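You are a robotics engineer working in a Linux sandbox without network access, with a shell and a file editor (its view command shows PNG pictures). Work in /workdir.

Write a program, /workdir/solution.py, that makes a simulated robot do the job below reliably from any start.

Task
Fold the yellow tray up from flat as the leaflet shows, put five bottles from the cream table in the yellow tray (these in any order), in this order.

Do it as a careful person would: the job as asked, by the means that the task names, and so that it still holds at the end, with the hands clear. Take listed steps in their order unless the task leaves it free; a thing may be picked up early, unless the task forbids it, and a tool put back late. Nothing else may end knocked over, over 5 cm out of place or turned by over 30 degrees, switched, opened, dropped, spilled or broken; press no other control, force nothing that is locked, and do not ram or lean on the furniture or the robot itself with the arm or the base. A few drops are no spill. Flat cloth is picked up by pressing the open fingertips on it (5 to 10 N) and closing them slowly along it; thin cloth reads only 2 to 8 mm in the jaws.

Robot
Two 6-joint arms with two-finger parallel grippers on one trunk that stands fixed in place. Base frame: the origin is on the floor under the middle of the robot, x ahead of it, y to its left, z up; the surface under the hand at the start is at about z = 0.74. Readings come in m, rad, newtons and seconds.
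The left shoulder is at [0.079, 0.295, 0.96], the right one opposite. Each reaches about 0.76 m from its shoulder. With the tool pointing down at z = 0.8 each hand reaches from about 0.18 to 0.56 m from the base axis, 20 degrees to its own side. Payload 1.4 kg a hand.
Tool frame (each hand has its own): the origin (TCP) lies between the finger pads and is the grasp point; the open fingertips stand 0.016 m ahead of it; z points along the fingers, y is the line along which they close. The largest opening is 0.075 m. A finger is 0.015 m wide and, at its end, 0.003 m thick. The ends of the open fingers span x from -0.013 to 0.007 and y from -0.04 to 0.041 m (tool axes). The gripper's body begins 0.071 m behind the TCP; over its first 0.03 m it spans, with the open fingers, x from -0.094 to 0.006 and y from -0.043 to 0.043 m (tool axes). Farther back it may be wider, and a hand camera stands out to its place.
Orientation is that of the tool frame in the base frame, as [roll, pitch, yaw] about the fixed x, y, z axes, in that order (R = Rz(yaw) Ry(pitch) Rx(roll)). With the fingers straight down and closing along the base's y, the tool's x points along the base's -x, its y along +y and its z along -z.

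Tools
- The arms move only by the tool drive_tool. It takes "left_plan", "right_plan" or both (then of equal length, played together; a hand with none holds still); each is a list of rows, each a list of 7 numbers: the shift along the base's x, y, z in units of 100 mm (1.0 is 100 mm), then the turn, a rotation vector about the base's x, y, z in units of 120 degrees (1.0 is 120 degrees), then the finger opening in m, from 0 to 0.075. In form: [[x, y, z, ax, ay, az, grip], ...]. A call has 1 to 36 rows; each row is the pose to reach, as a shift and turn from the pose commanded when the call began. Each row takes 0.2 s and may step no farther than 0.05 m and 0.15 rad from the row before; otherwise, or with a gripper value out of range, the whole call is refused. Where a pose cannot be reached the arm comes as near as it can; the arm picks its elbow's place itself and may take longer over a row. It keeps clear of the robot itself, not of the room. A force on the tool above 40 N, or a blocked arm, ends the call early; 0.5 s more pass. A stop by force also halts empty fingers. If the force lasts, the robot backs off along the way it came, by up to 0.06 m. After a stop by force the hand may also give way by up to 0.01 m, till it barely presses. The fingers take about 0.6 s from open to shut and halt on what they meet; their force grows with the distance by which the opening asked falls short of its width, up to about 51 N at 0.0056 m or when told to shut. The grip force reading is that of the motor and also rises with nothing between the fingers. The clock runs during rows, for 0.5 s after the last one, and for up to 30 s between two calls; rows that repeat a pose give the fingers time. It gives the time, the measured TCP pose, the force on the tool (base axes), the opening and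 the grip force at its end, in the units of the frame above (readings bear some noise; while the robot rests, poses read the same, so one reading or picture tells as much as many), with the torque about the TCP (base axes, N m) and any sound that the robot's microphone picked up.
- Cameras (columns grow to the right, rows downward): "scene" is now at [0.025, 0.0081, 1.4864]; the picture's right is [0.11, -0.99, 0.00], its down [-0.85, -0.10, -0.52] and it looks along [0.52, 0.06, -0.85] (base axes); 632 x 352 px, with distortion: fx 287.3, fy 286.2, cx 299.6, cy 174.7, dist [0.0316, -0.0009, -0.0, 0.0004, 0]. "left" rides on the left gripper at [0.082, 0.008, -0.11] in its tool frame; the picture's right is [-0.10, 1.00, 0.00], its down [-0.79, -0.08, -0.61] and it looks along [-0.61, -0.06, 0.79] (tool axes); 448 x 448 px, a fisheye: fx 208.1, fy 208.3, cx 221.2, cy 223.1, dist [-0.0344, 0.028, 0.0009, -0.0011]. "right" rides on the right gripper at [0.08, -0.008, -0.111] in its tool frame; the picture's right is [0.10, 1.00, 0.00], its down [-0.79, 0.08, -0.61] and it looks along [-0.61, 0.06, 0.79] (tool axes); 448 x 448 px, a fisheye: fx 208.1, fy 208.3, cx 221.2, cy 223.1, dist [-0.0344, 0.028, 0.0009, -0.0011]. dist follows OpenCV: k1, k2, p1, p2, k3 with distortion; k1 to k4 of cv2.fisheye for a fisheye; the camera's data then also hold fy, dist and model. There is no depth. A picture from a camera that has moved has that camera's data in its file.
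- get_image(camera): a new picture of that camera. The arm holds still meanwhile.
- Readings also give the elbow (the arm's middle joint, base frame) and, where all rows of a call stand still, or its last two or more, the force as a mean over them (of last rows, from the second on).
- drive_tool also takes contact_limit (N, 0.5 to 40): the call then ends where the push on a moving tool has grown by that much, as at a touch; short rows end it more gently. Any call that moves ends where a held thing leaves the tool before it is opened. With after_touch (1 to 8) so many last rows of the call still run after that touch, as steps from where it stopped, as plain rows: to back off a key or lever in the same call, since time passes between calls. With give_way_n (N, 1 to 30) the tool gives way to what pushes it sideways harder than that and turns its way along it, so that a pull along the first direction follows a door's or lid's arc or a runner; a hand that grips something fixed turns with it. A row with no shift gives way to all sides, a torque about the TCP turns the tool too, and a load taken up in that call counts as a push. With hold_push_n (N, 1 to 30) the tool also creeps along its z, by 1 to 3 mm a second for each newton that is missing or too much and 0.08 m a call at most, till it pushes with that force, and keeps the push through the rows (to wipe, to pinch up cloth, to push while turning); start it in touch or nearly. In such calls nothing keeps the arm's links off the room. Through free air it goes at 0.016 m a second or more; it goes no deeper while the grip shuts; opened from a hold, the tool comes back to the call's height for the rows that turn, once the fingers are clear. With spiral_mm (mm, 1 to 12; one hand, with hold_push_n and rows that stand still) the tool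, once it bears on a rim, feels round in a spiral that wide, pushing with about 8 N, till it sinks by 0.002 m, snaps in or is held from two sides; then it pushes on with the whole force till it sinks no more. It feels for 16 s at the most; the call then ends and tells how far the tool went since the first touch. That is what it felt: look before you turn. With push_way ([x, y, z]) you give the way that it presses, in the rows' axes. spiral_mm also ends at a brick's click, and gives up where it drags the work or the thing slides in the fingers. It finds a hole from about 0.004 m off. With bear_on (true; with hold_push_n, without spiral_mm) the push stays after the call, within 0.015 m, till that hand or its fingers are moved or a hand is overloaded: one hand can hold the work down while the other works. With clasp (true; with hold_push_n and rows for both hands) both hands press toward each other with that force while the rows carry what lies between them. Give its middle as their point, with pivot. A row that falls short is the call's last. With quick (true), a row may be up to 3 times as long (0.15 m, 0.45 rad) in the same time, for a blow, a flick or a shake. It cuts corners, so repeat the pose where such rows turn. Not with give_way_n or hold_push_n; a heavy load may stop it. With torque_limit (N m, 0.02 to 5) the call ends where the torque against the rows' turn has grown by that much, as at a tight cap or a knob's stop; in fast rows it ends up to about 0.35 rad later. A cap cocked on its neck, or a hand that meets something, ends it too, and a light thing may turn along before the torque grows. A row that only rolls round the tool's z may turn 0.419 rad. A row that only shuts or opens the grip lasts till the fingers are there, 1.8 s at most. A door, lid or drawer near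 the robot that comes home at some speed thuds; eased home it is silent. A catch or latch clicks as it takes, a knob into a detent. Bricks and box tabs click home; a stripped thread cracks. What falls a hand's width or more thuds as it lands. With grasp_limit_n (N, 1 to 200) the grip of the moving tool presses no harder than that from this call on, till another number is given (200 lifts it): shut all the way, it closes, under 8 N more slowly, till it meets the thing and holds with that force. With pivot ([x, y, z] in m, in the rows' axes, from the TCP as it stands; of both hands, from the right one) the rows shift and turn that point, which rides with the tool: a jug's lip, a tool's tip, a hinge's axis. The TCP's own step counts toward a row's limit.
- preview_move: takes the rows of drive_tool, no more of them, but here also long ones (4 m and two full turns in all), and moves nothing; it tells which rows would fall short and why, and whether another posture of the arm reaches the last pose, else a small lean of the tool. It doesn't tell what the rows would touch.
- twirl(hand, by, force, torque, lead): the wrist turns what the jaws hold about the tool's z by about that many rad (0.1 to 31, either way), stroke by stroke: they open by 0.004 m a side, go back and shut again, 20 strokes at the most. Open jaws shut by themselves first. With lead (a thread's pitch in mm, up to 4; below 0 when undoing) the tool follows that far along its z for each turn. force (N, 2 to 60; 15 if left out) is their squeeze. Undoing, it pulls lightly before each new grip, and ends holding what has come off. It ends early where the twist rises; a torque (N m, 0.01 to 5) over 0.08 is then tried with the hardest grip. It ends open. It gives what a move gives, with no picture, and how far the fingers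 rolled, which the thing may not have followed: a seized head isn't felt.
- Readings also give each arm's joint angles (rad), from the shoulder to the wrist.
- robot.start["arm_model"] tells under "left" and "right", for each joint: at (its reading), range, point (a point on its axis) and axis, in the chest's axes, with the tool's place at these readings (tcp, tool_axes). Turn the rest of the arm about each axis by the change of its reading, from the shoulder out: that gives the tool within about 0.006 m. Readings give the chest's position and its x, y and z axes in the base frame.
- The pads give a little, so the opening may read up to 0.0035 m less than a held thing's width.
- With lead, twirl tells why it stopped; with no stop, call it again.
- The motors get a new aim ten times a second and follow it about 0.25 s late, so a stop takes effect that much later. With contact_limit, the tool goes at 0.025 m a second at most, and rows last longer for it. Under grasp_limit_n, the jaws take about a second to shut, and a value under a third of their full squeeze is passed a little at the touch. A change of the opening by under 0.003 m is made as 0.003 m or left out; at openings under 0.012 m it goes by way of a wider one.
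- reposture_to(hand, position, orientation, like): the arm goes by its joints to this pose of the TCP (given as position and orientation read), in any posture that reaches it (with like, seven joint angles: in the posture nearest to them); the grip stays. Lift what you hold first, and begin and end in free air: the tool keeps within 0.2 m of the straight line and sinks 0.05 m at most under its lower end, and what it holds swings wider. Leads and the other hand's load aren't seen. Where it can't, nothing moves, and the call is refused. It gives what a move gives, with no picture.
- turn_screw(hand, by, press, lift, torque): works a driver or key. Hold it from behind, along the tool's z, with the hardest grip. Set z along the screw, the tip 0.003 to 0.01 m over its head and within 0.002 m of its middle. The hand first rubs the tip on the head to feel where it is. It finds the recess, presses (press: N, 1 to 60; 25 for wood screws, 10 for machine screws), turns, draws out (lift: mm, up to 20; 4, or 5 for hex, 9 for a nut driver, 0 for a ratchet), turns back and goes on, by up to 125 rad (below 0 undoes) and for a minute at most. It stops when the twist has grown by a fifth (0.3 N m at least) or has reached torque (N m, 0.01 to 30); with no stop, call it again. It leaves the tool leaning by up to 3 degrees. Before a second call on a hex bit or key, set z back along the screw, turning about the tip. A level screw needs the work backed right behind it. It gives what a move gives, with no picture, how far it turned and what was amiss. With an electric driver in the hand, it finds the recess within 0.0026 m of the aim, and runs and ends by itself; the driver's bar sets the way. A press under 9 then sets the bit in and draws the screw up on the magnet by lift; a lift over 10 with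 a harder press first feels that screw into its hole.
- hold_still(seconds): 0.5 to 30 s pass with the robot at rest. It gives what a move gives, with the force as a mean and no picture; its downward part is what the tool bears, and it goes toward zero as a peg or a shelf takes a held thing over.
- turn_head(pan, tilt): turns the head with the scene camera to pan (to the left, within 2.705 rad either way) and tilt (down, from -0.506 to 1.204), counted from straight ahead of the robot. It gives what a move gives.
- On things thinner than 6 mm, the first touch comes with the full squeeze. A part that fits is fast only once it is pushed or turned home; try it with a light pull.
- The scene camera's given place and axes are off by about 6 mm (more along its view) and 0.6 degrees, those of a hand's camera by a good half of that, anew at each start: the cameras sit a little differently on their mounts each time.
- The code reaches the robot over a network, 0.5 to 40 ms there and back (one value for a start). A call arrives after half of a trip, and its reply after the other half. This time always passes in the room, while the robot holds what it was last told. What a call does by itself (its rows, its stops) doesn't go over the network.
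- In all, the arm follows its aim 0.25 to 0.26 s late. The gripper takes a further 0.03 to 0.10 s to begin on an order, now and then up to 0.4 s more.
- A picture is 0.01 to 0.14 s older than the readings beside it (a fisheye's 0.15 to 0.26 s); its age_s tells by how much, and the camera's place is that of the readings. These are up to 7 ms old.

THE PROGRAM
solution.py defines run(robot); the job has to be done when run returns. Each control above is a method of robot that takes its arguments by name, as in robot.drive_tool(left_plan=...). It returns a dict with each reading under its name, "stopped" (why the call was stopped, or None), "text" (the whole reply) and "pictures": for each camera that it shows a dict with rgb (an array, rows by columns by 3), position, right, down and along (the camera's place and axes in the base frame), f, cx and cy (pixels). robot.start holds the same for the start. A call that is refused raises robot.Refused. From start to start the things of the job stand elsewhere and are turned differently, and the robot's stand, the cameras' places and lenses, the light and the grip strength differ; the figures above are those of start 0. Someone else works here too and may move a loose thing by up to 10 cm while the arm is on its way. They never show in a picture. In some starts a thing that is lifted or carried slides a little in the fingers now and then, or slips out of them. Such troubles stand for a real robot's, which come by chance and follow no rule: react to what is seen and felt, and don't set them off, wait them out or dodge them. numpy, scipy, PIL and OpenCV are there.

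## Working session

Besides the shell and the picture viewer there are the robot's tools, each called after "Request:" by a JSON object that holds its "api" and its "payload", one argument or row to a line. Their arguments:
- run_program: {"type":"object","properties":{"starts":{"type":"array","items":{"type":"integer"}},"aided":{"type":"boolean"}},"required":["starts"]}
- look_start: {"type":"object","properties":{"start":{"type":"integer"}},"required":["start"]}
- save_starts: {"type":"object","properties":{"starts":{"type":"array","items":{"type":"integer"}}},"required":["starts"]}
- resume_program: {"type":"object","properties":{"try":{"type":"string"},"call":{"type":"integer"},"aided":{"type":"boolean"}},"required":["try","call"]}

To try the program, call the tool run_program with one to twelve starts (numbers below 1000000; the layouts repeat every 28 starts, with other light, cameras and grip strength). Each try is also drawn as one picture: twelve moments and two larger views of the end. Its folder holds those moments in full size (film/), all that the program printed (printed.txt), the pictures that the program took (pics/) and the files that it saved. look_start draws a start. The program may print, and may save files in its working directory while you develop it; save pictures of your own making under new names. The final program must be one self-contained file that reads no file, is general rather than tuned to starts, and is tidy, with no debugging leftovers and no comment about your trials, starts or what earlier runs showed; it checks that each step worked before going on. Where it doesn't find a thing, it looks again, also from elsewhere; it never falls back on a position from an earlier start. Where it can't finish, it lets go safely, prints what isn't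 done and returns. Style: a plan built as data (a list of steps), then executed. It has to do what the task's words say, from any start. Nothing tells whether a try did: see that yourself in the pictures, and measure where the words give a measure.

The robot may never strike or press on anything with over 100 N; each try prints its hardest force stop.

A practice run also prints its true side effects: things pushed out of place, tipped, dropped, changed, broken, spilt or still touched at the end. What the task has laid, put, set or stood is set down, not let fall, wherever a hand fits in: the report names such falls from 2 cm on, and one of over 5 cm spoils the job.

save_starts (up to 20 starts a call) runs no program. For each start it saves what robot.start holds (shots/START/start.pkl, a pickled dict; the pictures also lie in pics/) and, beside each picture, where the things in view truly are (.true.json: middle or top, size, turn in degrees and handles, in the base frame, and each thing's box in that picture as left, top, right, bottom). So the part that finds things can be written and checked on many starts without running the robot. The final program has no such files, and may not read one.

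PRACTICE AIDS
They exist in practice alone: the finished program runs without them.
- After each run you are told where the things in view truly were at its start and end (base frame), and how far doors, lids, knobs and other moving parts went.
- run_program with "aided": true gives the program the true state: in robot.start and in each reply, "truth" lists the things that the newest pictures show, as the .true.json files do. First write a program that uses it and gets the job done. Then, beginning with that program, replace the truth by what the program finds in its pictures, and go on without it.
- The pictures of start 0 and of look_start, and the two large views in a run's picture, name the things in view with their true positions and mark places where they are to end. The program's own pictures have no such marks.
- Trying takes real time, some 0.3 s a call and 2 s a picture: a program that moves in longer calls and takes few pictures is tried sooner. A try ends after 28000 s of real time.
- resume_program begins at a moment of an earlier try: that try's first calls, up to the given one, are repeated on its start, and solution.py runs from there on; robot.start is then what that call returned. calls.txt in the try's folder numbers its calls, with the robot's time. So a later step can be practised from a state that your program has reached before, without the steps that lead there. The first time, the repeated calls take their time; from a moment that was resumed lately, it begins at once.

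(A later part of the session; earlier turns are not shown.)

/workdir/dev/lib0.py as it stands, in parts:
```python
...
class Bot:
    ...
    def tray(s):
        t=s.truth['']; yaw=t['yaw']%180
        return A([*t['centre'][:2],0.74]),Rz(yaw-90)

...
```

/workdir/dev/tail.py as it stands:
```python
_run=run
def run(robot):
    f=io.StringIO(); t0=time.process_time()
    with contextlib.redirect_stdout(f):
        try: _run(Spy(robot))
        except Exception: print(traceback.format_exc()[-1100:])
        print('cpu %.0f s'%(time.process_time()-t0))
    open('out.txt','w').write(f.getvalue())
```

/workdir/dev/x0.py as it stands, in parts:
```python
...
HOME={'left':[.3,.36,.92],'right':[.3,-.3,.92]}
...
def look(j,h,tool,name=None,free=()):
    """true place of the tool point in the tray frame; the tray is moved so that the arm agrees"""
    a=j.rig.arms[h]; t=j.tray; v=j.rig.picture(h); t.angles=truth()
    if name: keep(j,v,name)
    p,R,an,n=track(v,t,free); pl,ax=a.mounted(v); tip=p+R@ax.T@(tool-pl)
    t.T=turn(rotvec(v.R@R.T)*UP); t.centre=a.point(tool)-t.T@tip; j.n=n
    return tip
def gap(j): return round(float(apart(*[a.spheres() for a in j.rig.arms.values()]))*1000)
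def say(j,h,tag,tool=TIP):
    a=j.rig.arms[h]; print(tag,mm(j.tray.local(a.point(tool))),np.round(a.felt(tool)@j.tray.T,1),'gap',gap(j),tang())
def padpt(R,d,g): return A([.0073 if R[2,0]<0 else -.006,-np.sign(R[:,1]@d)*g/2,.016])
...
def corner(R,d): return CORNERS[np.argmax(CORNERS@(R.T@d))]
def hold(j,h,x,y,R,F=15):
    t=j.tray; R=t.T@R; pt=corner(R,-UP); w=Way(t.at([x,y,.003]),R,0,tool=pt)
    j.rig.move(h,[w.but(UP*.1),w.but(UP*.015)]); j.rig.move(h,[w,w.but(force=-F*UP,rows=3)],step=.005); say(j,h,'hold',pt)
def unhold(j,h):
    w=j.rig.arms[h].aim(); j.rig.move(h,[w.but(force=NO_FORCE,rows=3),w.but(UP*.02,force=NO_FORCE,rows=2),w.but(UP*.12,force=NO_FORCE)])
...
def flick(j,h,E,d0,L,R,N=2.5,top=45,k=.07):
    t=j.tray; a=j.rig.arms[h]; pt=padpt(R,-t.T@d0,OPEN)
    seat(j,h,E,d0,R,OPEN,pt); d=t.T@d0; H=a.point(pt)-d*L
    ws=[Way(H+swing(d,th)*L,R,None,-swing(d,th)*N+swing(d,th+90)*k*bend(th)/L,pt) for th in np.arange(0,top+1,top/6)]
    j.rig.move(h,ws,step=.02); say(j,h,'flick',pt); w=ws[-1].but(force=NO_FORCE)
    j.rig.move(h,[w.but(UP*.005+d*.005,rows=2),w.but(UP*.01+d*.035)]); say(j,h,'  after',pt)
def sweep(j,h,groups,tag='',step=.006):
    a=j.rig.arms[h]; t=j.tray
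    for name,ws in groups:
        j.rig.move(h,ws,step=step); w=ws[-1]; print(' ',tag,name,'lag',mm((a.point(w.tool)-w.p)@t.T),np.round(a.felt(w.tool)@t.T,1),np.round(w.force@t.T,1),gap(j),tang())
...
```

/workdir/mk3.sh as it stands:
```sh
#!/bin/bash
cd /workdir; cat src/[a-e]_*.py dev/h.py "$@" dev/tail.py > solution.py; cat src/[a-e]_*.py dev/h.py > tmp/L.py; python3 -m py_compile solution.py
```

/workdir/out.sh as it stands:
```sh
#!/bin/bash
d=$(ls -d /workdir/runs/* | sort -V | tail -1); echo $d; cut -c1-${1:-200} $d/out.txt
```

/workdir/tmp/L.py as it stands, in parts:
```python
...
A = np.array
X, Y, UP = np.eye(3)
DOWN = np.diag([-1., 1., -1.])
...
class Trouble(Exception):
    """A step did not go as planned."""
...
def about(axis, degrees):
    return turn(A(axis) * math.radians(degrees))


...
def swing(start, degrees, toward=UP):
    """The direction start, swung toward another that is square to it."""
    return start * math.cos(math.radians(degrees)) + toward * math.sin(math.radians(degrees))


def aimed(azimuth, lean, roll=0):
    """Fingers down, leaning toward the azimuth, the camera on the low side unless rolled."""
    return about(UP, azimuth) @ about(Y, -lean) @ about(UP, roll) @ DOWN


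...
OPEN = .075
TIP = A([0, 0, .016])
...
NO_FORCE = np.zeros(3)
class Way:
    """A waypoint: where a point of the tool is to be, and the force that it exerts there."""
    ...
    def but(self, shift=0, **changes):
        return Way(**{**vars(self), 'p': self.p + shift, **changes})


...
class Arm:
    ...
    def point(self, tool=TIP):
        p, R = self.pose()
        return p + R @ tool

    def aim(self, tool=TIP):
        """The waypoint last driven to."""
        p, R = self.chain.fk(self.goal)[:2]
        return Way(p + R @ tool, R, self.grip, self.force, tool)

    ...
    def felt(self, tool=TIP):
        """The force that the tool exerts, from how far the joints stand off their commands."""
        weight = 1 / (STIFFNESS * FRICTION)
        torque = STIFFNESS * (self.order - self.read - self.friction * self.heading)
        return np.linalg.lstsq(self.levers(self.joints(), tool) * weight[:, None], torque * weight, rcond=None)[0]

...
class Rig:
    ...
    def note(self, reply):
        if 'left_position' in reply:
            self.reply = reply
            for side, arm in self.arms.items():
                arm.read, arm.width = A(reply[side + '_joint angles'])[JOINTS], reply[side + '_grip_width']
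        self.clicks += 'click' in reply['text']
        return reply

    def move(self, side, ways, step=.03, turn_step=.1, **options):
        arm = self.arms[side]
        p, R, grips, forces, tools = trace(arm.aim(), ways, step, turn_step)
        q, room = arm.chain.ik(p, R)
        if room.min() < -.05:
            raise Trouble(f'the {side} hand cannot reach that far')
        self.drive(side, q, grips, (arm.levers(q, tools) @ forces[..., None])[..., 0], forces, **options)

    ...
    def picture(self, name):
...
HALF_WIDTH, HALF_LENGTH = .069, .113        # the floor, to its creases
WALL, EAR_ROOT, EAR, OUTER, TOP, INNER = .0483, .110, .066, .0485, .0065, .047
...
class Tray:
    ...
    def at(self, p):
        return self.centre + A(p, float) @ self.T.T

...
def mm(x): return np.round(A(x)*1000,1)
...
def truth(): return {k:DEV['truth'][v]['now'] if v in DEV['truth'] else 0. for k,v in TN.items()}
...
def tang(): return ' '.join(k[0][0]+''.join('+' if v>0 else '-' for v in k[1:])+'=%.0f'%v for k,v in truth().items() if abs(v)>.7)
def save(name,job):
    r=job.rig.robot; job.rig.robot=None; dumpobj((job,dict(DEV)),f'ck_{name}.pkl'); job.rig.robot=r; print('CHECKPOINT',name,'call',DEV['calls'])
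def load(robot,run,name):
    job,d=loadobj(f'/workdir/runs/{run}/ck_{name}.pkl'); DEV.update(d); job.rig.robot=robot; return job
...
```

Request:
{"api": "resume_program", "payload": {
  "try": "038_start19",
  "call": 62,
  "aided": true
}}

```text
start 19: the program ran to its end; ended at 106 s after 26 calls; force stops 0; side effects: stall tray is still touched; picture: runs/041_start19/film.png
truly, at the start (base frame, m): yellow tray middle [0.431, 0.049, 0.741], turned 98.0 degrees; bottle middle [0.46, 0.326, 0.778], turned -20.0 degrees; yellow tray inside top [0.427, 0.049, 0.743], turned 98.0 degrees; bottle middle [0.596, 0.3, 0.778], turned 58.0 degrees; bottle middle [0.374, -0.218, 0.778], turned 150.0 degrees; bottle middle [0.341, 0.332, 0.778], turned -94.0 degrees; bottle middle [0.428, -0.296, 0.778], turned -58.0 degrees; yellow tray left back ear middle [0.359, -0.103, 0.741], turned to 0.0 degrees (shut 90.0, open 0.0); yellow tray right back ear middle [0.321, 0.176, 0.741], turned to 0.0 degrees (shut 90.0, open 0.0); yellow tray right wall top middle [0.408, 0.212, 0.741], turned to 0.0 degrees (shut 90.0, open 0.0); yellow tray right inner wall middle [0.405, 0.239, 0.741], turned to 0.0 degrees (shut 90.0, open 0.0); yellow tray right outer wall middle [0.412, 0.185, 0.741], turned to 0.0 degrees (shut 90.0, open 0.0); yellow tray back wall middle [0.338, 0.036, 0.741], turned to 0.0 degrees (shut 90.0, open 0.0); yellow tray left outer wall middle [0.449, -0.087, 0.741], turned to 0.0 degrees (shut 90.0, open 0.0); yellow tray left wall top middle [0.453, -0.114, 0.741], turned to 0.0 degrees (shut 90.0, open 0.0); yellow tray left inner wall middle [0.457, -0.141, 0.741], turned to 0.0 degrees (shut 90.0, open 0.0)
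truly, at the end (base frame, m): yellow tray middle [0.43, 0.049, 0.741], turned 98.0 degrees; bottle middle [0.46, 0.326, 0.778], turned -20.0 degrees; yellow tray inside top [0.427, 0.049, 0.743], turned 98.0 degrees; bottle middle [0.596, 0.3, 0.778], turned 58.0 degrees; bottle middle [0.374, -0.218, 0.778], turned 150.0 degrees; bottle middle [0.341, 0.332, 0.778], turned -94.0 degrees; bottle middle [0.428, -0.296, 0.778], turned -58.0 degrees; yellow tray front wall middle [0.52, 0.061, 0.752], turned to 26.6 degrees (shut 90.0, open 0.0); yellow tray left outer wall middle [0.449, -0.087, 0.742], turned to 0.7 degrees (shut 90.0, open 0.0); yellow tray right front ear middle [0.493, 0.193, 0.768], turned to 35.9 degrees (shut 90.0, open 0.0); yellow tray back wall middle [0.338, 0.036, 0.741], turned to 0.0 degrees (shut 90.0, open 0.0); yellow tray left wall top middle [0.453, -0.114, 0.742], turned to -0.0 degrees (shut 90.0, open 0.0); yellow tray left front ear middle [0.538, -0.078, 0.752], turned to 0.0 degrees (shut 90.0, open 0.0); yellow tray left back ear middle [0.358, -0.102, 0.742], turned to 0.7 degrees (shut 90.0, open 0.0); yellow tray left inner wall middle [0.456, -0.141, 0.742], turned to -0.0 degrees (shut 90.0, open 0.0); yellow tray right outer wall middle [0.412, 0.185, 0.742], turned to 0.0 degrees (shut 90.0, open 0.0)
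truly, parts that move: yellow tray left back ear turns from 90 (shut) to 0 (open) degrees: 0 at the start, 0 to 0.7 on the way, 0.7 at the end; yellow tray right back ear turns from 90 (shut) to 0 (open) degrees: 0 at the start, 0 to 0 on the way, 0 at the end; yellow tray right wall top turns from 90 (shut) to 0 (open) degrees: 0 at the start, 0 to 0 on the way, -0 at the end; yellow tray right inner wall turns from 90 (shut) to 0 (open) degrees: 0 at the start, 0 to 0 on the way, -0 at the end; yellow tray right outer wall turns from 90 (shut) to 0 (open) degrees: 0 at the start, 0 to 0 on the way, 0 at the end; yellow tray back wall turns from 90 (shut) to 0 (open) degrees: 0 at the start, 0 to 0 on the way, 0 at the end; yellow tray left outer wall turns from 90 (shut) to 0 (open) degrees: 0 at the start, 0 to 0.7 on the way, 0.7 at the end; yellow tray left wall top turns from 90 (shut) to 0 (open) degrees: 0 at the start, 0 to 0 on the way, -0 at the end
```

```bash
cd /workdir; ./out.sh
```

```text
/workdir/runs/041_start19
  tip [129.7  50.6   7.1] 78
  over pre lag [-0.6  0.1 -1.7] [ 0.2 -0.1 -0.7] [0. 0. 0.] 70 w+=24 e++=36
  over 35 lag [ 1.2  0.6 -3.6] [-0.1 -0.1 -0.2] [0. 0. 0.] 70 w+=26 e++=36
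  over 45 lag [ 4.3 -0.6 -1.4] [-0.3 -0.1 -1. ] [0. 0. 0.] 69 w+=27 e++=36
  over 55 lag [ 8.1 -0.1 -2.8] [-1.1 -0.1  0.1] [0. 0. 0.] 69 w+=31 e++=36
  over 70 lag [15.6 -1.4 -1.6] [-2.  -0.   0.1] [0. 0. 0.] 68 w+=38 e++=36
  over 80 lag [20.4 -0.9 -0.8] [-2.8 -0.1  0.6] [0. 0. 0.] 68 w+=44 e++=36
  over 90 lag [19.9 -1.7  2.6] [-2.9 -0.   1.2] [0. 0. 0.] 69 w+=27 e++=36
  over 100 lag [ 6.2  1.1 -1.9] [-1.3 -0.3  1.3] [0. 0. 0.] 71 w+=27 e++=36
  over 110 lag [ 3.2  3.9 -2.6] [-0.8 -0.7  0.7] [0. 0. 0.] 72 w+=27 e++=36
  over 120 lag [ 1.3  3.8 -2.1] [-0.5 -0.6  0.6] [0. 0. 0.] 71 w+=27 e++=36
  over 130 lag [ 0.7  2.9 -2.8] [-0.5 -0.5  0.6] [0. 0. 0.] 69 w+=27 e++=36
  over 140 lag [ 0.9  3.4 -2.6] [-0.5 -0.5  0.6] [0. 0. 0.] 69 w+=27 e++=36
  over 150 lag [ 0.9  3.  -2.1] [-0.3 -0.6 -0.3] [0. 0. 0.] 68 w+=27 e++=36
  over 160 lag [ 0.5  3.  -2.4] [-0.7 -0.3  1.9] [0. 0. 0.] 68 w+=27 e++=36
  over 170 lag [ 0.6  3.9 -1.9] [-0.6 -0.5  1.3] [0. 0. 0.] 68 w+=27 e++=36
   145 lag [-0.5  3.6 -3.5] [-0.5 -0.3  1.8] [0. 0. 0.] 68 w+=27 e++=36
   130 lag [1.5 2.2 1.1] [-0.4 -0.3  0.7] [0. 0. 0.] 70 w+=27 e++=36
   115 lag [ 0.   0.5 -1.2] [-0.1 -0.1  0.1] [0. 0. 0.] 69 w+=27 e++=36
   100 lag [-0.3  1.  -1.1] [-0.1 -0.1  0.4] [0. 0. 0.] 71 w+=27 e++=36
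   85 lag [0.1 1.4 0.2] [ 0.1 -0.3 -0.5] [0. 0. 0.] 69 w+=27 e++=36
   70 lag [-0.2  0.1 -0.6] [ 0.1 -0.1 -0.5] [0. 0. 0.] 67 w+=27 e++=36
   off lag [-0.3 -0.2 -2.1] [ 0.2 -0.  -0.7] [0. 0. 0.] 81 w+=27 e++=36
CHECKPOINT wall call 88
cpu 1 s
```

```bash
cd /workdir; cat >> dev/x0.py <<'E'
def push(j,h,groups,tag='',step=.006,load=NO_FORCE,cap=12):
    a=j.rig.arms[h]; t=j.tray
    for name,ws in groups:
        j.rig.move(h,[w.but(force=w.force+load) for w in ws],step=step); w=ws[-1]; f=a.felt(w.tool); load=f-w.force
        print(' ',tag,name,'lag',mm((a.point(w.tool)-w.p)@t.T),np.round(f@t.T,1),gap(j),tang())
        if np.linalg.norm(load)>cap: raise Trouble('blocked')
    return load
E
cat > dev/x5.py <<'E'
def run(robot):
    j=load(robot,'038_start19','rel'); t=j.tray; h='left'; s=1; a=j.rig.arms[h]; tout=16; y=.05
    R=t.T@aimed(0,tout); d=s*X; H=A([s*HALF_WIDTH,y,.0015]); th0=truth()['wall',s]
    pt=A([.0073,0,.016]); psi=90+tout
    def wp(th,m=None):
        edge=H+swing(d,th)*WALL-swing(d,th+90)*.0015
        if m is None: m=np.interp(th,[25,50,80,psi],[.014,.026,.026,.014])
        return Way(t.at(edge-m*swing(d,max(psi,th))),R,0,tool=pt)
    w=wp(th0); j.rig.move(h,[a.aim().but(UP*.02,grip=0),w.but(t.T@d*.015+UP*.07),w.but(t.T@d*.012+UP*.003)]); print('  tip',mm(look(j,h,pt,f'over{s}')),j.n); w=wp(th0)
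    l=push(j,h,[('pre',[w.but(t.T@d*.004),w])]+[(th,[wp(th)]) for th in (35,45,55,70,80,90,100,110,120,130,140,150,160,165)],'over'); look(j,h,pt,f'flat{s}')
    push(j,h,[(160-x,[wp(160-x)]) for x in range(15,91,15)]+[('off',[wp(70).but(t.T@d*.01+UP*.04)])],load=l*.8); look(j,h,pt,f'up{s}'); save('wall',j)
E
./mk3.sh dev/x0.py dev/x5.py
```

```text
(no output)
```

Request:
{"api": "resume_program", "payload": {
  "try": "038_start19",
  "call": 62,
  "aided": true
}}

```text
start 19: the program ran to its end; ended at 96 s after 14 calls; force stops 0; side effects: stall tray is still touched; stall tray front is still touched; picture: runs/042_start19/film.png
truly, at the start (base frame, m): yellow tray middle [0.431, 0.049, 0.741], turned 98.0 degrees; bottle middle [0.46, 0.326, 0.778], turned -20.0 degrees; yellow tray inside top [0.427, 0.049, 0.743], turned 98.0 degrees; bottle middle [0.596, 0.3, 0.778], turned 58.0 degrees; bottle middle [0.374, -0.218, 0.778], turned 150.0 degrees; bottle middle [0.341, 0.332, 0.778], turned -94.0 degrees; bottle middle [0.428, -0.296, 0.778], turned -58.0 degrees; yellow tray left back ear middle [0.359, -0.103, 0.741], turned to 0.0 degrees (shut 90.0, open 0.0); yellow tray right back ear middle [0.321, 0.176, 0.741], turned to 0.0 degrees (shut 90.0, open 0.0); yellow tray right wall top middle [0.408, 0.212, 0.741], turned to 0.0 degrees (shut 90.0, open 0.0); yellow tray right inner wall middle [0.405, 0.239, 0.741], turned to 0.0 degrees (shut 90.0, open 0.0); yellow tray right outer wall middle [0.412, 0.185, 0.741], turned to 0.0 degrees (shut 90.0, open 0.0); yellow tray back wall middle [0.338, 0.036, 0.741], turned to 0.0 degrees (shut 90.0, open 0.0); yellow tray left outer wall middle [0.449, -0.087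, 0.741], turned to 0.0 degrees (shut 90.0, open 0.0); yellow tray left wall top middle [0.453, -0.114, 0.741], turned to 0.0 degrees (shut 90.0, open 0.0); yellow tray left inner wall middle [0.457, -0.141, 0.741], turned to 0.0 degrees (shut 90.0, open 0.0)
truly, at the end (base frame, m): yellow tray middle [0.421, 0.046, 0.741], turned 103.0 degrees; bottle middle [0.46, 0.326, 0.778], turned -20.0 degrees; yellow tray inside top [0.417, 0.045, 0.743], turned 103.0 degrees; bottle middle [0.596, 0.3, 0.778], turned 58.0 degrees; bottle middle [0.374, -0.218, 0.778], turned 150.0 degrees; bottle middle [0.341, 0.332, 0.778], turned -94.0 degrees; bottle middle [0.428, -0.296, 0.778], turned -58.0 degrees; yellow tray front wall middle [0.491, 0.062, 0.765], turned to 82.9 degrees (shut 90.0, open 0.0); yellow tray left outer wall middle [0.451, -0.088, 0.742], turned to 0.7 degrees (shut 90.0, open 0.0); yellow tray right front ear middle [0.444, 0.189, 0.766], turned to 36.0 degrees (shut 90.0, open 0.0); yellow tray back wall middle [0.33, 0.026, 0.742], turned to 0.0 degrees (shut 90.0, open 0.0); yellow tray left wall top middle [0.457, -0.115, 0.742], turned to -0.0 degrees (shut 90.0, open 0.0); yellow tray left front ear middle [0.521, -0.075, 0.764], turned to 0.0 degrees (shut 90.0, open 0.0); yellow tray left back ear middle [0.362, -0.111, 0.742], turned to 0.7 degrees (shut 90.0, open 0.0); yellow tray right outer wall middle [0.391, 0.18, 0.742], turned to 0.0 degrees (shut 90.0, open 0.0); yellow tray left inner wall middle [0.462, -0.141, 0.742], turned to -0.0 degrees (shut 90.0, open 0.0)
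truly, parts that move: yellow tray left back ear turns from 90 (shut) to 0 (open) degrees: 0 at the start, 0 to 0.7 on the way, 0.7 at the end; yellow tray right back ear turns from 90 (shut) to 0 (open) degrees: 0 at the start, 0 to 0 on the way, 0 at the end; yellow tray right wall top turns from 90 (shut) to 0 (open) degrees: 0 at the start, 0 to 0 on the way, -0 at the end; yellow tray right inner wall turns from 90 (shut) to 0 (open) degrees: 0 at the start, 0 to 0 on the way, -0 at the end; yellow tray right outer wall turns from 90 (shut) to 0 (open) degrees: 0 at the start, 0 to 0 on the way, 0 at the end; yellow tray back wall turns from 90 (shut) to 0 (open) degrees: 0 at the start, 0 to 0 on the way, 0 at the end; yellow tray left outer wall turns from 90 (shut) to 0 (open) degrees: 0 at the start, 0 to 0.7 on the way, 0.7 at the end; yellow tray left wall top turns from 90 (shut) to 0 (open) degrees: 0 at the start, 0 to 0 on the way, -0 at the end
```

```bash
cd /workdir; ./out.sh
```

```text
/workdir/runs/042_start19
  tip [131.   50.5  10.3] 78
  over pre lag [ 1.   1.1 -3. ] [ 0.1 -0.2 -1. ] 71 w+=25 e++=36
  over 35 lag [ 3.7  1.1 -5.5] [-1.  -0.2  0.9] 71 w+=26 e++=36
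  over 45 lag [ 4.7 -0.8 -0. ] [-1.3 -0.3 -0.1] 69 w+=30 e++=36
  over 55 lag [ 8.6 -1.2 -1. ] [-2.4 -0.2 -0.1] 69 w+=33 e++=36
  over 70 lag [11.4 -1.2 -0.7] [-4.5  0.1  2.2] 68 w+=45 e++=36
  over 80 lag [11.  -0.5  4. ] [-5.9 -0.1  2.2] 69 w+=57 e++=36
  over 90 lag [ 6.8 -0.8  5.1] [-6.5 -0.3  0.9] 70 w+=75 e++=36
  over 100 lag [ 7.4 -0.7  4.3] [-7.3 -0.4  0.5] 72 w+=80 e++=36
  over 110 lag [9.4 0.2 3.7] [-8.4 -0.6  0.6] 74 w+=81 e++=36
  over 120 lag [10.   0.6  7.3] [-9.4 -0.9 -0.3] 74 w+=82 e++=36
  over 130 lag [11.1  1.   9.1] [-10.2  -1.5  -2.1] 73 w+=83 e++=36
  over 140 lag [15.1 -0.5 13.4] [-10.3  -2.6  -7.9] 72 w+=83 e++=36
Traceback (most recent call last):
  File "solution.py", line 718, in run
    try: _run(Spy(robot))
         ~~~~^^^^^^^^^^^^
  File "solution.py", line 712, in run
    l=push(j,h,[('pre',[w.but(t.T@d*.004),w])]+[(th,[wp(th)]) for th in (35,45,55,70,80,90,100,110,120,130,140,150,160,165)],'over'); look(j,h,pt,f'flat{s}')
  File "solution.py", line 701, in push
    if np.linalg.norm(load)>cap: raise Trouble('blocked')
                                 ^^^^^^^^^^^^^^^^^^^^^^^^
<run_path>.Trouble: blocked

cpu 0 s
```

```bash
cd /workdir; cat >> dev/x0.py <<'E'
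def preload(j,h,f):
    w=j.rig.arms[h].aim(corner(j.rig.arms[h].aim().R,-UP)); j.rig.move(h,[w.but(force=j.tray.T@A(f,float),rows=3)]); say(j,h,'preload',w.tool); print('   reading',j.rig.reply[h+'_contact_force'])
def overfold(j,h,s,y,R,top=155,wait=10):
    t=j.tray; a=j.rig.arms[h]; d=s*X; H=A([s*HALF_WIDTH,y,.0015]); th0=truth()['wall',s]
    pt=corner(R,-d)*[1,0,1]; e=R@(A([0,0,-1.]) if pt[0]>0 else A([-.682,0,-.731])); psi=math.degrees(math.atan2(e[2],e@d)); R=t.T@R; print('psi',psi)
    def wp(th):
        edge=H+swing(d,th)*WALL-swing(d,th+90)*.0015
        m=np.interp(th,[25,50,80,max(psi,100),135],[.014,.024,.024,.014,.012])
        return Way(t.at(edge-m*swing(d,max(psi,th))),R,0,tool=pt)
    w=wp(th0); j.rig.move(h,[a.aim().but(UP*.02,grip=0),w.but(t.T@d*.015+UP*.07),w.but(t.T@d*.012+UP*.003)]); print('  tip',mm(look(j,h,pt,f'over{s}')),j.n); w=wp(th0)
    l=push(j,h,[('pre',[w.but(t.T@d*.004),w])]+[(th,[wp(th)]) for th in (35,45,55,70,80,90,100,110,120,130,140,150,top,top)],'over',cap=20); j.rig.note(j.rig.robot.hold_still(seconds=wait)); look(j,h,pt,f'flat{s}')
    push(j,h,[(top-x,[wp(top-x)]) for x in range(15,91,15)]+[('off',[wp(70).but(t.T@d*.01+UP*.04)])],load=l*.7,cap=20); look(j,h,pt,f'up{s}')
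E
cat > dev/x5.py <<'E'
def run(robot):
    j=load(robot,'038_start19','rel'); t=j.tray
    j.rig.move('left',[j.rig.arms['left'].aim().but(t.T@Y*.03+UP*.03)])
    unhold(j,'right'); hold(j,'right',-.03,-.015,aimed(80,38,-80),22); preload(j,'right',[3,0,-22])
    overfold(j,'left',1,.025,about(X,-20)@aimed(0,16)); save('wall',j)
E
./mk3.sh dev/x0.py dev/x5.py
```

```text
(no output)
```

Request:
{"api": "resume_program", "payload": {
  "try": "038_start19",
  "call": 62,
  "aided": true
}}

```text
start 19: the program ran to its end; ended at 125 s after 32 calls; force stops 0; side effects: stall tray is still touched; picture: runs/043_start19/film.png
truly, at the start (base frame, m): yellow tray middle [0.431, 0.049, 0.741], turned 98.0 degrees; bottle middle [0.46, 0.326, 0.778], turned -20.0 degrees; yellow tray inside top [0.427, 0.049, 0.743], turned 98.0 degrees; bottle middle [0.596, 0.3, 0.778], turned 58.0 degrees; bottle middle [0.374, -0.218, 0.778], turned 150.0 degrees; bottle middle [0.341, 0.332, 0.778], turned -94.0 degrees; bottle middle [0.428, -0.296, 0.778], turned -58.0 degrees; yellow tray left back ear middle [0.359, -0.103, 0.741], turned to 0.0 degrees (shut 90.0, open 0.0); yellow tray right back ear middle [0.321, 0.176, 0.741], turned to 0.0 degrees (shut 90.0, open 0.0); yellow tray right wall top middle [0.408, 0.212, 0.741], turned to 0.0 degrees (shut 90.0, open 0.0); yellow tray right inner wall middle [0.405, 0.239, 0.741], turned to 0.0 degrees (shut 90.0, open 0.0); yellow tray right outer wall middle [0.412, 0.185, 0.741], turned to 0.0 degrees (shut 90.0, open 0.0); yellow tray back wall middle [0.338, 0.036, 0.741], turned to 0.0 degrees (shut 90.0, open 0.0); yellow tray left outer wall middle [0.449, -0.087, 0.741], turned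 to 0.0 degrees (shut 90.0, open 0.0); yellow tray left wall top middle [0.453, -0.114, 0.741], turned to 0.0 degrees (shut 90.0, open 0.0); yellow tray left inner wall middle [0.457, -0.141, 0.741], turned to 0.0 degrees (shut 90.0, open 0.0)
truly, at the end (base frame, m): yellow tray middle [0.43, 0.049, 0.741], turned 98.0 degrees; bottle middle [0.46, 0.326, 0.778], turned -20.0 degrees; yellow tray inside top [0.426, 0.049, 0.743], turned 98.0 degrees; bottle middle [0.596, 0.3, 0.778], turned 58.0 degrees; bottle middle [0.374, -0.218, 0.778], turned 150.0 degrees; bottle middle [0.341, 0.332, 0.778], turned -94.0 degrees; yellow tray back wall middle [0.338, 0.037, 0.741], turned to 0.0 degrees (shut 90.0, open 0.0); yellow tray front wall middle [0.52, 0.062, 0.752], turned to 25.3 degrees (shut 90.0, open 0.0); yellow tray left outer wall middle [0.449, -0.087, 0.742], turned to 0.7 degrees (shut 90.0, open 0.0); yellow tray right front ear middle [0.493, 0.194, 0.767], turned to 35.9 degrees (shut 90.0, open 0.0); yellow tray left back ear middle [0.358, -0.102, 0.742], turned to 0.7 degrees (shut 90.0, open 0.0); yellow tray left wall top middle [0.453, -0.114, 0.742], turned to -0.0 degrees (shut 90.0, open 0.0); yellow tray right outer wall middle [0.412, 0.186, 0.742], turned to 0.0 degrees (shut 90.0, open 0.0); yellow tray left front ear middle [0.538, -0.078, 0.751], turned to 0.0 degrees (shut 90.0, open 0.0); yellow tray left inner wall middle [0.456, -0.141, 0.742], turned to -0.0 degrees (shut 90.0, open 0.0); yellow tray right back ear middle [0.32, 0.176, 0.742], turned to 0.0 degrees (shut 90.0, open 0.0)
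truly, parts that move: yellow tray left back ear turns from 90 (shut) to 0 (open) degrees: 0 at the start, 0 to 0.7 on the way, 0.7 at the end; yellow tray right back ear turns from 90 (shut) to 0 (open) degrees: 0 at the start, 0 to 0 on the way, 0 at the end; yellow tray right wall top turns from 90 (shut) to 0 (open) degrees: 0 at the start, 0 to 0 on the way, -0 at the end; yellow tray right inner wall turns from 90 (shut) to 0 (open) degrees: 0 at the start, 0 to 0 on the way, -0 at the end; yellow tray right outer wall turns from 90 (shut) to 0 (open) degrees: 0 at the start, 0 to 0 on the way, 0 at the end; yellow tray back wall turns from 90 (shut) to 0 (open) degrees: 0 at the start, 0 to 0 on the way, 0 at the end; yellow tray left outer wall turns from 90 (shut) to 0 (open) degrees: 0 at the start, 0 to 0.7 on the way, 0.7 at the end; yellow tray left wall top turns from 90 (shut) to 0 (open) degrees: 0 at the start, 0 to 0 on the way, -0 at the end
```

```bash
cd /workdir; ./out.sh
```

```text
/workdir/runs/043_start19
hold [-35.2 -17.1  -3.2] [ -0.1  -1.1 -19.8] gap 189 w+=24 e++=36
preload [-30.4 -17.3  -1.2] [  2.7  -0.5 -20.9] gap 190 w+=24 e++=36
   reading [-3.4, -1.7, 24.0]
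psi 106.96946709942908
  tip [131.4  23.9   7.4] 73
  over pre lag [-0.4 -0.4 -3.9] [0.  0.1 0.1] 65 w+=24 e++=36
  over 35 lag [ 0.9 -0.5 -2.6] [-0.2  0.3  0.6] 64 w+=25 e++=36
  over 45 lag [ 3.4 -0.8 -0.7] [-0.9  0.7  1.2] 63 w+=27 e++=36
  over 55 lag [ 5.9 -0.1  1.4] [-1.5  0.6  1. ] 63 w+=30 e++=36
  over 70 lag [-4.9  1.6 -5.3] [-1.3  0.8  2.4] 55 w+=27 e++=36
  over 80 lag [-1.4  1.6  1.9] [-0.5 -0.3  0.3] 56 w+=27 e++=36
  over 90 lag [-3.  -0.2 -3.3] [-0.4  0.   1.3] 52 w+=27 e++=36
  over 100 lag [-0.2 -1.9  1.5] [-0.1  0.1  0.4] 53 w+=27 e++=36
  over 110 lag [-0.6 -0.7 -1.8] [-0.2  0.6  1. ] 52 w+=27 e++=36
  over 120 lag [-0.5 -0.3 -1.1] [0.  0.4 0.3] 52 w+=27 e++=36
  over 130 lag [-0.1  1.2 -2.7] [-0.2  0.5  1. ] 52 w+=27 e++=36
  over 140 lag [ 0.1  1.1 -0.9] [-0.5  0.7  1.7] 52 w+=27 e++=36
  over 150 lag [0.1 0.3 1.4] [-0.4  0.5  1.6] 51 w+=27 e++=36
  over 155 lag [ 1.7 -0.7  4.4] [-0.1 -0.2  0. ] 51 w+=27 e++=36
  over 155 lag [ 2.3 -1.   3.3] [-0.1 -0.4 -0.7] 50 w+=27 e++=36
   140 lag [-0.7 -2.2  2.7] [ 0.2 -0.  -0.3] 49 w+=27 e++=36
   125 lag [ 1.3  1.2 -1.4] [ 0.  -0.3 -0.5] 51 w+=27 e++=36
   110 lag [-1.8  0.6 -2.2] [ 0.  -0.1  0.2] 51 w+=27 e++=36
   95 lag [0.  1.  0.5] [ 0.3 -0.6 -0.8] 53 w+=27 e++=36
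   80 lag [ 1.  -1.5 -1.2] [ 0.1 -0.2 -0.5] 52 w+=27 e++=36
   65 lag [-1.9 -1.4 -2. ] [-0.   0.5  0.7] 54 w+=25 e++=36
   off lag [ 0.5  2.8 -2.2] [ 0.3 -0.5 -0.7] 75 w+=25 e++=36
CHECKPOINT wall call 94
cpu 1 s
```

```bash
cd /workdir; python3 - <<'E'
s=open('dev/x0.py').read()
s=s.replace("m=np.interp(th,[25,50,80,max(psi,100),135],[.014,.024,.024,.014,.012])","m=np.interp(th,[80,max(psi,100)+5,135],[(edge[2]-.008)/math.sin(math.radians(psi)),.016,.012])")
s=s.replace("for th in (35,45,55,70,80,90,100,110,120,130,140,150,top,top)","for th in (45,55,62,70,75,80,90,100,110,120,130,140,150,top,top)")
open('dev/x0.py','w').write(s)
E
sed -i "s/preload(j,'right',\[3,0,-22\])/preload(j,'right',[3,0,-22]); save('held',j)/" dev/x5.py
./mk3.sh dev/x0.py dev/x5.py
```

```text
(no output)
```

Request:
{"api": "resume_program", "payload": {
  "try": "038_start19",
  "call": 62,
  "aided": true
}}

```text
start 19: the program ran to its end; ended at 103 s after 18 calls; force stops 0; side effects: stall tray is still touched; picture: runs/044_start19/film.png
truly, at the start (base frame, m): yellow tray middle [0.431, 0.049, 0.741], turned 98.0 degrees; bottle middle [0.46, 0.326, 0.778], turned -20.0 degrees; yellow tray inside top [0.427, 0.049, 0.743], turned 98.0 degrees; bottle middle [0.596, 0.3, 0.778], turned 58.0 degrees; bottle middle [0.374, -0.218, 0.778], turned 150.0 degrees; bottle middle [0.341, 0.332, 0.778], turned -94.0 degrees; bottle middle [0.428, -0.296, 0.778], turned -58.0 degrees; yellow tray left back ear middle [0.359, -0.103, 0.741], turned to 0.0 degrees (shut 90.0, open 0.0); yellow tray right back ear middle [0.321, 0.176, 0.741], turned to 0.0 degrees (shut 90.0, open 0.0); yellow tray right wall top middle [0.408, 0.212, 0.741], turned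 to 0.0 degrees (shut 90.0, open 0.0); yellow tray right inner wall middle [0.405, 0.239, 0.741], turned to 0.0 degrees (shut 90.0, open 0.0); yellow tray right outer wall middle [0.412, 0.185, 0.741], turned to 0.0 degrees (shut 90.0, open 0.0); yellow tray back wall middle [0.338, 0.036, 0.741], turned to 0.0 degrees (shut 90.0, open 0.0); yellow tray left outer wall middle [0.449, -0.087, 0.741], turned to 0.0 degrees (shut 90.0, open 0.0); yellow tray left wall top middle [0.453, -0.114, 0.741], turned to 0.0 degrees (shut 90.0, open 0.0); yellow tray left inner wall middle [0.457, -0.141, 0.741], turned to 0.0 degrees (shut 90.0, open 0.0)
truly, at the end (base frame, m): yellow tray middle [0.421, 0.049, 0.741], turned 99.0 degrees; bottle middle [0.46, 0.326, 0.778], turned -20.0 degrees; yellow tray inside top [0.417, 0.048, 0.743], turned 99.0 degrees; bottle middle [0.596, 0.3, 0.778], turned 58.0 degrees; bottle middle [0.374, -0.218, 0.778], turned 150.0 degrees; bottle middle [0.341, 0.332, 0.778], turned -94.0 degrees; yellow tray front wall middle [0.505, 0.062, 0.759], turned to 47.8 degrees (shut 90.0, open 0.0); yellow tray back wall middle [0.329, 0.034, 0.742], turned to 0.0 degrees (shut 90.0, open 0.0); yellow tray right front ear middle [0.47, 0.193, 0.77], turned to 35.9 degrees (shut 90.0, open 0.0); yellow tray left outer wall middle [0.443, -0.087, 0.742], turned to 0.5 degrees (shut 90.0, open 0.0); yellow tray left back ear middle [0.353, -0.105, 0.742], turned to 0.7 degrees (shut 90.0, open 0.0); yellow tray left wall top middle [0.448, -0.114, 0.742], turned to -0.0 degrees (shut 90.0, open 0.0); yellow tray right outer wall middle [0.4, 0.184, 0.742], turned to 0.0 degrees (shut 90.0, open 0.0); yellow tray left front ear middle [0.527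, -0.077, 0.758], turned to 0.0 degrees (shut 90.0, open 0.0); yellow tray right wall top middle [0.395, 0.211, 0.742], turned to 0.8 degrees (shut 90.0, open 0.0); yellow tray left inner wall middle [0.452, -0.141, 0.742], turned to -0.0 degrees (shut 90.0, open 0.0)
truly, parts that move: yellow tray left back ear turns from 90 (shut) to 0 (open) degrees: 0 at the start, 0 to 0.7 on the way, 0.7 at the end; yellow tray right back ear turns from 90 (shut) to 0 (open) degrees: 0 at the start, 0 to 0 on the way, 0 at the end; yellow tray right wall top turns from 90 (shut) to 0 (open) degrees: 0 at the start, 0 to 0.8 on the way, 0.8 at the end; yellow tray right inner wall turns from 90 (shut) to 0 (open) degrees: 0 at the start, 0 to 0 on the way, -0 at the end; yellow tray right outer wall turns from 90 (shut) to 0 (open) degrees: 0 at the start, -0.1 to 0 on the way, 0 at the end; yellow tray back wall turns from 90 (shut) to 0 (open) degrees: 0 at the start, 0 to 0 on the way, 0 at the end; yellow tray left outer wall turns from 90 (shut) to 0 (open) degrees: 0 at the start, 0 to 0.7 on the way, 0.5 at the end; yellow tray left wall top turns from 90 (shut) to 0 (open) degrees: 0 at the start, 0 to 0 on the way, -0 at the end
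```

```bash
cd /workdir; ./out.sh
```

```text
/workdir/runs/044_start19
hold [-33.9 -18.3  -3.1] [ -0.1  -0.7 -20.1] gap 190 w+=24 e++=36
preload [-30.6 -17.   -1.4] [  2.7  -0.7 -20.4] gap 190 w+=24 e++=36
   reading [-6.6, -3.3, 24.4]
CHECKPOINT held call 67
psi 106.96946709942908
  tip [130.9  23.5   9.2] 72
  over pre lag [-0.9  0.4 -3.4] [ 0.1 -0.1 -0. ] 65 w+=25 e++=36
  over 45 lag [ 4.7 -1.5 -1.6] [-0.9  0.6  1.3] 63 w+=25 e++=36
  over 55 lag [ 6.8 -0.7  2.3] [-1.5  0.5  1. ] 63 w+=30 e++=36
  over 62 lag [ 8.9 -0.6  3.3] [-2.4  0.3  0.5] 62 w+=33 e++=36
  over 70 lag [12.3 -2.   7.4] [-3.2 -0.1 -1.2] 60 w+=37 e++=36
  over 75 lag [15.3 -1.8  6.5] [-5.2  0.4 -0.8] 60 w+=37 e++=36
  over 80 lag [15.  -1.4  8. ] [-6.6  0.2 -2.2] 59 w+=41 e++=36
  over 90 lag [16.2 -1.9  8.2] [-7.7 -0.4 -3.9] 56 w+=56 e++=36
  over 100 lag [ 4.6 -2.4  7.2] [-8.3  0.1 -3.7] 52 w+=84 e++=36
  over 110 lag [ 5.7 -2.5  1.8] [-8.9  0.6 -3.5] 52 w+=94 e++=36
   note: 80 ['stopped in row 2 (left hand): the arm was blocked; the commanded pose is now the measured one']
',1,.025,about(X,-20)@aimed(0,16)); save('wall',j)
    ~~~~~~~~^^^^^^^^^^^^^^^^^^^^^^^^^^^^^^^^^^^^^^^^^^
  File "solution.py", line 713, in overfold
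    l=push(j,h,[('pre',[w.but(t.T@d*.004),w])]+[(th,[wp(th)]) for th in (45,55,62,70,75,80,90,100,110,120,130,140,150,top,top)],'over',cap=20); j.rig.note(j.rig.robot.hold_still(seconds=wait)); look(j
  File "solution.py", line 699, in push
    j.rig.move(h,[w.but(force=w.force+load) for w in ws],step=step); w=ws[-1]; f=a.felt(w.tool); load=f-w.force
    ~~~~~~~~~~^^^^^^^^^^^^^^^^^^^^^^^^^^^^^^^^^^^^^^^^^^^^^^^^^^^^^
  File "solution.py", line 326, in move
    self.drive(side, q, grips, (arm.levers(q, tools) @ forces[..., None])[..., 0], forces, **options)
    ~~~~~~~~~~^^^^^^^^^^^^^^^^^^^^^^^^^^^^^^^^^^^^^^^^^^^^^^^^^^^^^^^^^^^^^^^^^^^^^^^^^^^^^^^^^^^^^^^
  File "solution.py", line 350, in drive
    raise Trouble(f"the {side} arm was stopped: {reply['stopped'] or 'out of reach'}")
<run_path>.Trouble: the left arm was stopped: stopped in row 2 (left hand): the arm was blocked; the commanded pose is now the measured one

cpu 0 s
```

```bash
cd /workdir
cat > dev/x1.py <<'E'
def seat(j,h,E,d0,R,g,pt,Fd=1.):
    t=j.tray; a=j.rig.arms[h]; p=E+d0*.006; w=Way(t.at(p),R,g,tool=pt)
    j.rig.move(h,[w.but(UP*.08),w.but(UP*.008)],step=.02); last=None
    for i in range(6):
        tip=look(j,h,pt); z=a.point(pt)[2]; print('  land',mm(tip),np.round(a.felt(pt)@t.T,1),j.n,gap(j))
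        if tip[2]<.0003 or (last is not None and tip[2]<.002 and last-z<.0007): break
        e=(p-tip)*[1,1,0]; last=z
        e[2]=-min(tip[2]+.001,.005) if tip[2]<.004 or abs(e@d0)<.003 else .004-tip[2]
        j.rig.move(h,[a.aim(pt).but(t.T@e,rows=2)],step=.004)
    w=Way(a.point(pt)-t.T@d0*((tip-E)@d0),R,g,tool=pt); n=1.5
    for i in range(5):
        j.rig.move(h,[w.but(force=-t.T@d0*n-UP*Fd,rows=4)])
        tip=look(j,h,pt); print('  push',n,mm(tip),np.round(a.felt(pt)@t.T,1))
        if (tip-E)@d0<.0018 and n>2: break
        n+=1.2
def ear(j,h,s,e,tout,lean=18,top=167):
    t=j.tray; a=j.rig.arms[h]; d=e*Y
    R=t.T@about(X,-e*8)@aimed(0,tout)
    flick(j,h,A([s*.088-.006,e*.176,0]),d,EAR,R)
    R=t.T@about(X,-e*lean)@aimed(0,tout); th0=truth()['ear',s,e]; H=A([s*.090,e*EAR_ROOT,.0015]); psi=90-lean
    def wp(th):
        g=np.interp(th,[40,100],[OPEN,.04]); pt=padpt(R,-t.T@d,g); pt[0]=0; edge=H+swing(d,th)*EAR-swing(d,th+90)*.0015
        m=min(.02,(edge[2]-.009)/math.sin(math.radians(psi))) if th<psi else .02
        return Way(t.at(edge-swing(d,max(psi,th))*m),R,g,tool=pt)
    w=wp(th0); j.rig.move(h,[w.but(t.T@d*.012+UP*.01)]); look(j,h,w.tool); w=wp(th0)
    sweep(j,h,[('up',[w.but(t.T@d*.008)]+[wp(th) for th in np.linspace(th0,130,10)])],step=.012)
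    push(j,h,[(th,[wp(th)]) for th in (145,157,top,top)],'ear')
    j.rig.move(h,[wp(th) for th in range(150,60,-15)]+[wp(70).but(t.T@d*.012+UP*.06)],step=.015); look(j,h,TIP,f'ear{s}{e}'); say(j,h,'done')
def away(j,h): j.rig.move(h,[j.rig.arms[h].aim().but(UP*.03),Way(HOME[h],DOWN)])
def run(robot):
    j=load(robot,'035_start19','hold'); t=j.tray
    ear(j,'left',1,1,18); ear(j,'left',-1,1,0); away(j,'left'); unhold(j,'right'); away(j,'right')
    hold(j,'left',0,.03,aimed(-80,38,80),12)
    ear(j,'right',1,-1,20); ear(j,'right',-1,-1,0); away(j,'right'); unhold(j,'left'); away(j,'left'); j.rig.picture('scene'); save('ears',j)
E
./mk3.sh dev/x0.py dev/x1.py
```

```text
(no output)
```

Request:
{"api": "resume_program", "payload": {
  "try": "035_start19",
  "call": 32,
  "aided": true
}}

```text
start 19: the program ran to its end; ended at 161 s after 93 calls; force stops 0; side effects: none; picture: runs/045_start19/film.png
truly, at the start (base frame, m): yellow tray middle [0.431, 0.049, 0.741], turned 98.0 degrees; bottle middle [0.46, 0.326, 0.778], turned -20.0 degrees; yellow tray inside top [0.427, 0.049, 0.743], turned 98.0 degrees; bottle middle [0.596, 0.3, 0.778], turned 58.0 degrees; bottle middle [0.374, -0.218, 0.778], turned 150.0 degrees; bottle middle [0.341, 0.332, 0.778], turned -94.0 degrees; bottle middle [0.428, -0.296, 0.778], turned -58.0 degrees; yellow tray left back ear middle [0.359, -0.103, 0.741], turned to 0.0 degrees (shut 90.0, open 0.0); yellow tray right back ear middle [0.321, 0.176, 0.741], turned to 0.0 degrees (shut 90.0, open 0.0); yellow tray right wall top middle [0.408, 0.212, 0.741], turned to 0.0 degrees (shut 90.0, open 0.0); yellow tray right inner wall middle [0.405, 0.239, 0.741], turned to 0.0 degrees (shut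 90.0, open 0.0); yellow tray right outer wall middle [0.412, 0.185, 0.741], turned to 0.0 degrees (shut 90.0, open 0.0); yellow tray back wall middle [0.338, 0.036, 0.741], turned to 0.0 degrees (shut 90.0, open 0.0); yellow tray left outer wall middle [0.449, -0.087, 0.741], turned to 0.0 degrees (shut 90.0, open 0.0); yellow tray left wall top middle [0.453, -0.114, 0.741], turned to 0.0 degrees (shut 90.0, open 0.0); yellow tray left inner wall middle [0.457, -0.141, 0.741], turned to 0.0 degrees (shut 90.0, open 0.0)
truly, at the end (base frame, m): yellow tray middle [0.438, 0.057, 0.742], turned 99.0 degrees; bottle middle [0.46, 0.326, 0.778], turned -20.0 degrees; yellow tray inside top [0.434, 0.057, 0.743], turned 99.0 degrees; bottle middle [0.596, 0.3, 0.778], turned 58.0 degrees; bottle middle [0.374, -0.218, 0.778], turned 150.0 degrees; bottle middle [0.341, 0.332, 0.778], turned -94.0 degrees; bottle middle [0.428, -0.296, 0.778], turned -58.0 degrees; deer card middle [0.353, -0.452, 0.824], turned -90.0 degrees; yellow tray right inner wall middle [0.407, 0.247, 0.742], turned to -0.0 degrees (shut 90.0, open 0.0); yellow tray right wall top middle [0.411, 0.22, 0.742], turned to -0.0 degrees (shut 90.0, open 0.0); yellow tray right back ear middle [0.325, 0.181, 0.742], turned to 0.1 degrees (shut 90.0, open 0.0); yellow tray right outer wall middle [0.416, 0.193, 0.742], turned to 0.1 degrees (shut 90.0, open 0.0); fish card middle [0.415, -0.53, 0.824], turned -90.0 degrees; yellow tray left back ear middle [0.365, -0.066, 0.772], turned to 89.0 degrees (shut 90.0, open 0.0); yellow tray left inner wall middle [0.469, -0.132, 0.742], turned to -0.0 degrees (shut 90.0, open 0.0); yellow tray right front ear middle [0.511, 0.179, 0.772], turned to 92.4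 degrees (shut 90.0, open 0.0)
truly, parts that move: yellow tray left back ear turns from 90 (shut) to 0 (open) degrees: 0 at the start, 0 to 168.7 on the way, 89 at the end; yellow tray right back ear turns from 90 (shut) to 0 (open) degrees: 0 at the start, 0 to 0.2 on the way, 0.1 at the end; yellow tray right wall top turns from 90 (shut) to 0 (open) degrees: 0 at the start, 0 to 0 on the way, -0 at the end; yellow tray right inner wall turns from 90 (shut) to 0 (open) degrees: 0 at the start, 0 to 0 on the way, -0 at the end; yellow tray right outer wall turns from 90 (shut) to 0 (open) degrees: 0 at the start, 0 to 0.1 on the way, 0.1 at the end; yellow tray back wall turns from 90 (shut) to 0 (open) degrees: 0 at the start, 0 to 0 on the way, -0 at the end; yellow tray left outer wall turns from 90 (shut) to 0 (open) degrees: 0 at the start, 0 to 0.4 on the way, 0.2 at the end; yellow tray left wall top turns from 90 (shut) to 0 (open) degrees: 0 at the start, 0 to 0 on the way, -0 at the end
```

```bash
cd /workdir; ./out.sh
```

```text
/workdir/runs/045_start19
  land [ 88.4 181.2   3.4] [-0.2  0.1  1.1] 86 151
  land [ 83.6 181.9  -1.2] [-0.1  0.   1.1] 83 153
  push 1.5 [ 82.5 178.9  -0.9] [-0.  -1.7 -1. ]
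  push 2.7 [ 81.9 178.4  -0.4] [ 0.1 -2.7 -1.4]
  push 3.9000000000000004 [ 81.8 177.8  -0.7] [ 0.1 -3.9 -1.5]
  push 5.1000000000000005 [ 81.7 177.3  -1.2] [ 0.1 -4.8 -1.5]
flick [ 79.5 156.9  44.1] [ 0.2 -1.9 -1.3] gap 126 e++=50
  after [ 82.3 193.8  55.3] [ 0.4 -0.2 -1.8] gap 164 e++=20
   up lag [-1.5  4.3 -1.3] [ 0.2 -0.7 -0.2] [0. 0. 0.] 102 e++=135
  ear 145 lag [-1.5  4.1 -1.4] [ 0.2 -0.7 -0.2] 93 e++=151
  ear 157 lag [-0.  -0.1 -0.3] [ 0.1 -0.7 -0.1] 84 e++=164
  ear 167 lag [ 0.9 -2.7  2.5] [ 0.5 -0.8 -1. ] 80 e++=172
  ear 167 lag [ 0.9 -2.8  1.7] [ 0.7 -0.7 -1.8] 80 e++=172
done [ 91.5 112.2 110.1] [-0.   0.1  0.4] gap 147 e++=92
  land [-99.8 182.7   5.3] [0.2 0.2 2.5] 99 152
  land [-87.2 180.    1. ] [ 0.1  0.3 -0.1] 98 150
  land [-95.7 184.1   1.1] [-0.1  0.  -0.6] 99 153
  push 1.5 [-94.8 177.3   0.5] [-0.2 -1.8 -1.3]
  push 2.7 [-94.8 177.1   0.7] [-0.3 -3.1 -2.6]
flick [-88.8 152.2  46.4] [-0.6 -1.3  0.8] gap 126 e++=92
  after [-95.2 192.9  58. ] [0.1 0.  0.3] gap 167 e++=92
   up lag [-1.  -0.3 -1.1] [0.2 0.2 0.3] [0. 0. 0.] 98 e++=92
  ear 145 lag [-0.8 -0.1 -0.8] [ 0.1 -0.1 -0.5] 89 e++=92
  ear 157 lag [ 0.4 -0.1 -0.5] [ 0.1 -0.4 -1.6] 83 e++=92
  ear 167 lag [ 1.3 -1.6 -1.6] [-0.  -0.1 -1.2] 79 e++=92
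  ear 167 lag [ 1.6 -1.2 -1.8] [-0.2  0.2 -0.6] 79 e++=92
done [-87.4 112.5 112.8] [ 0.1 -0.2 -0.1] gap 164 e++=92
hold [ 7.7 25.3  2.3] [-1.3  4.9 -2.7] gap 381 e++=109
  land [  64.7 -184.2    4.5] [ 0.2 -0.3 -0.5] 81 124
  land [  80.5 -182.     0.9] [ 0.4 -0.4 -0.4] 83 120
  land [  82.3 -183.2   -0.4] [ 0.6 -0.3 -1. ] 86 121
  push 1.5 [  80.  -175.4   -0.3] [ 0.2  1.1 -0.8]
  push 2.7 [  80.1 -175.3   -0.6] [ 0.6  2.3 -1.7]
flick [  79.3 -158.8   42.2] [-0.3  2.5 -0.5] gap 92 e++=110 e+-=43
  after [  81.  -194.6   54.3] [-0.2  0.5  0.2] gap 130 e++=110 e+-=16
   up lag [ 1.  -3.6 -0.6] [ 0.5  0.9 -1.4] [0. 0. 0.] 69 e++=110 e+-=133
  ear 145 lag [ 2.4 -2.4  1.8] [-0.4  0.3  0.2] 60 e++=110 e+-=147
  ear 157 lag [ 0.9 -0.5  1.2] [-0.2  0.6 -0.4] 54 e++=110 e+-=162
  ear 167 lag [1.1 0.9 3.7] [ 0.2  0.8 -1.4] 50 e++=110 e+-=170
  ear 167 lag [1.4 0.7 1.6] [ 0.1  0.8 -1.5] 50 e++=110 e+-=172
done [  88.  -112.9  107.5] [-0.3 -0.2  1.2] gap 116 e++=110 e+-=92
  land [ -98.4 -182.2    5. ] [ 0.1 -0.2  0.9] 102 120
  land [ -91.4 -181.1    0.3] [ 0.2 -0.2  0.8] 93 121
  push 1.5 [ -91.2 -178.6    0.5] [-0.   1.8 -1.6]
  push 2.7 [ -91.2 -176.4    0.5] [ 0.   2.6 -1.8]
flick [ -90.6 -157.6   44.8] [-0.2  2.2  0.6] gap 98 e++=110 e+-=92 e--=44
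  after [ -90.9 -195.8   56.6] [-0.1  0.6 -0.5] gap 137 e++=110 e+-=92 e--=17
   up lag [-1.3 -3.8 -1.5] [0.  0.3 1.3] [0. 0. 0.] 72 e++=110 e+-=92 e--=129
  ear 145 lag [-2.2 -3.9 -1. ] [0.1 0.3 1.3] 62 e++=110 e+-=92 e--=145
  ear 157 lag [ 1.7 -0.4  2.2] [0.  0.7 0.6] 54 e++=110 e+-=92 e--=156
  ear 167 lag [2.4 2.2 1.5] [-0.2  0.5  1. ] 49 e++=110 e+-=92 e--=168
  ear 167 lag [2.8 2.4 1.2] [-0.4  0.2  1.2] 49 e++=110 e+-=92 e--=169
done [ -91.3 -112.9  111.5] [ 0.1  0.3 -0.4] gap 135 e++=110 e+-=92 e--=89
CHECKPOINT ears call 125
cpu 4 s
```

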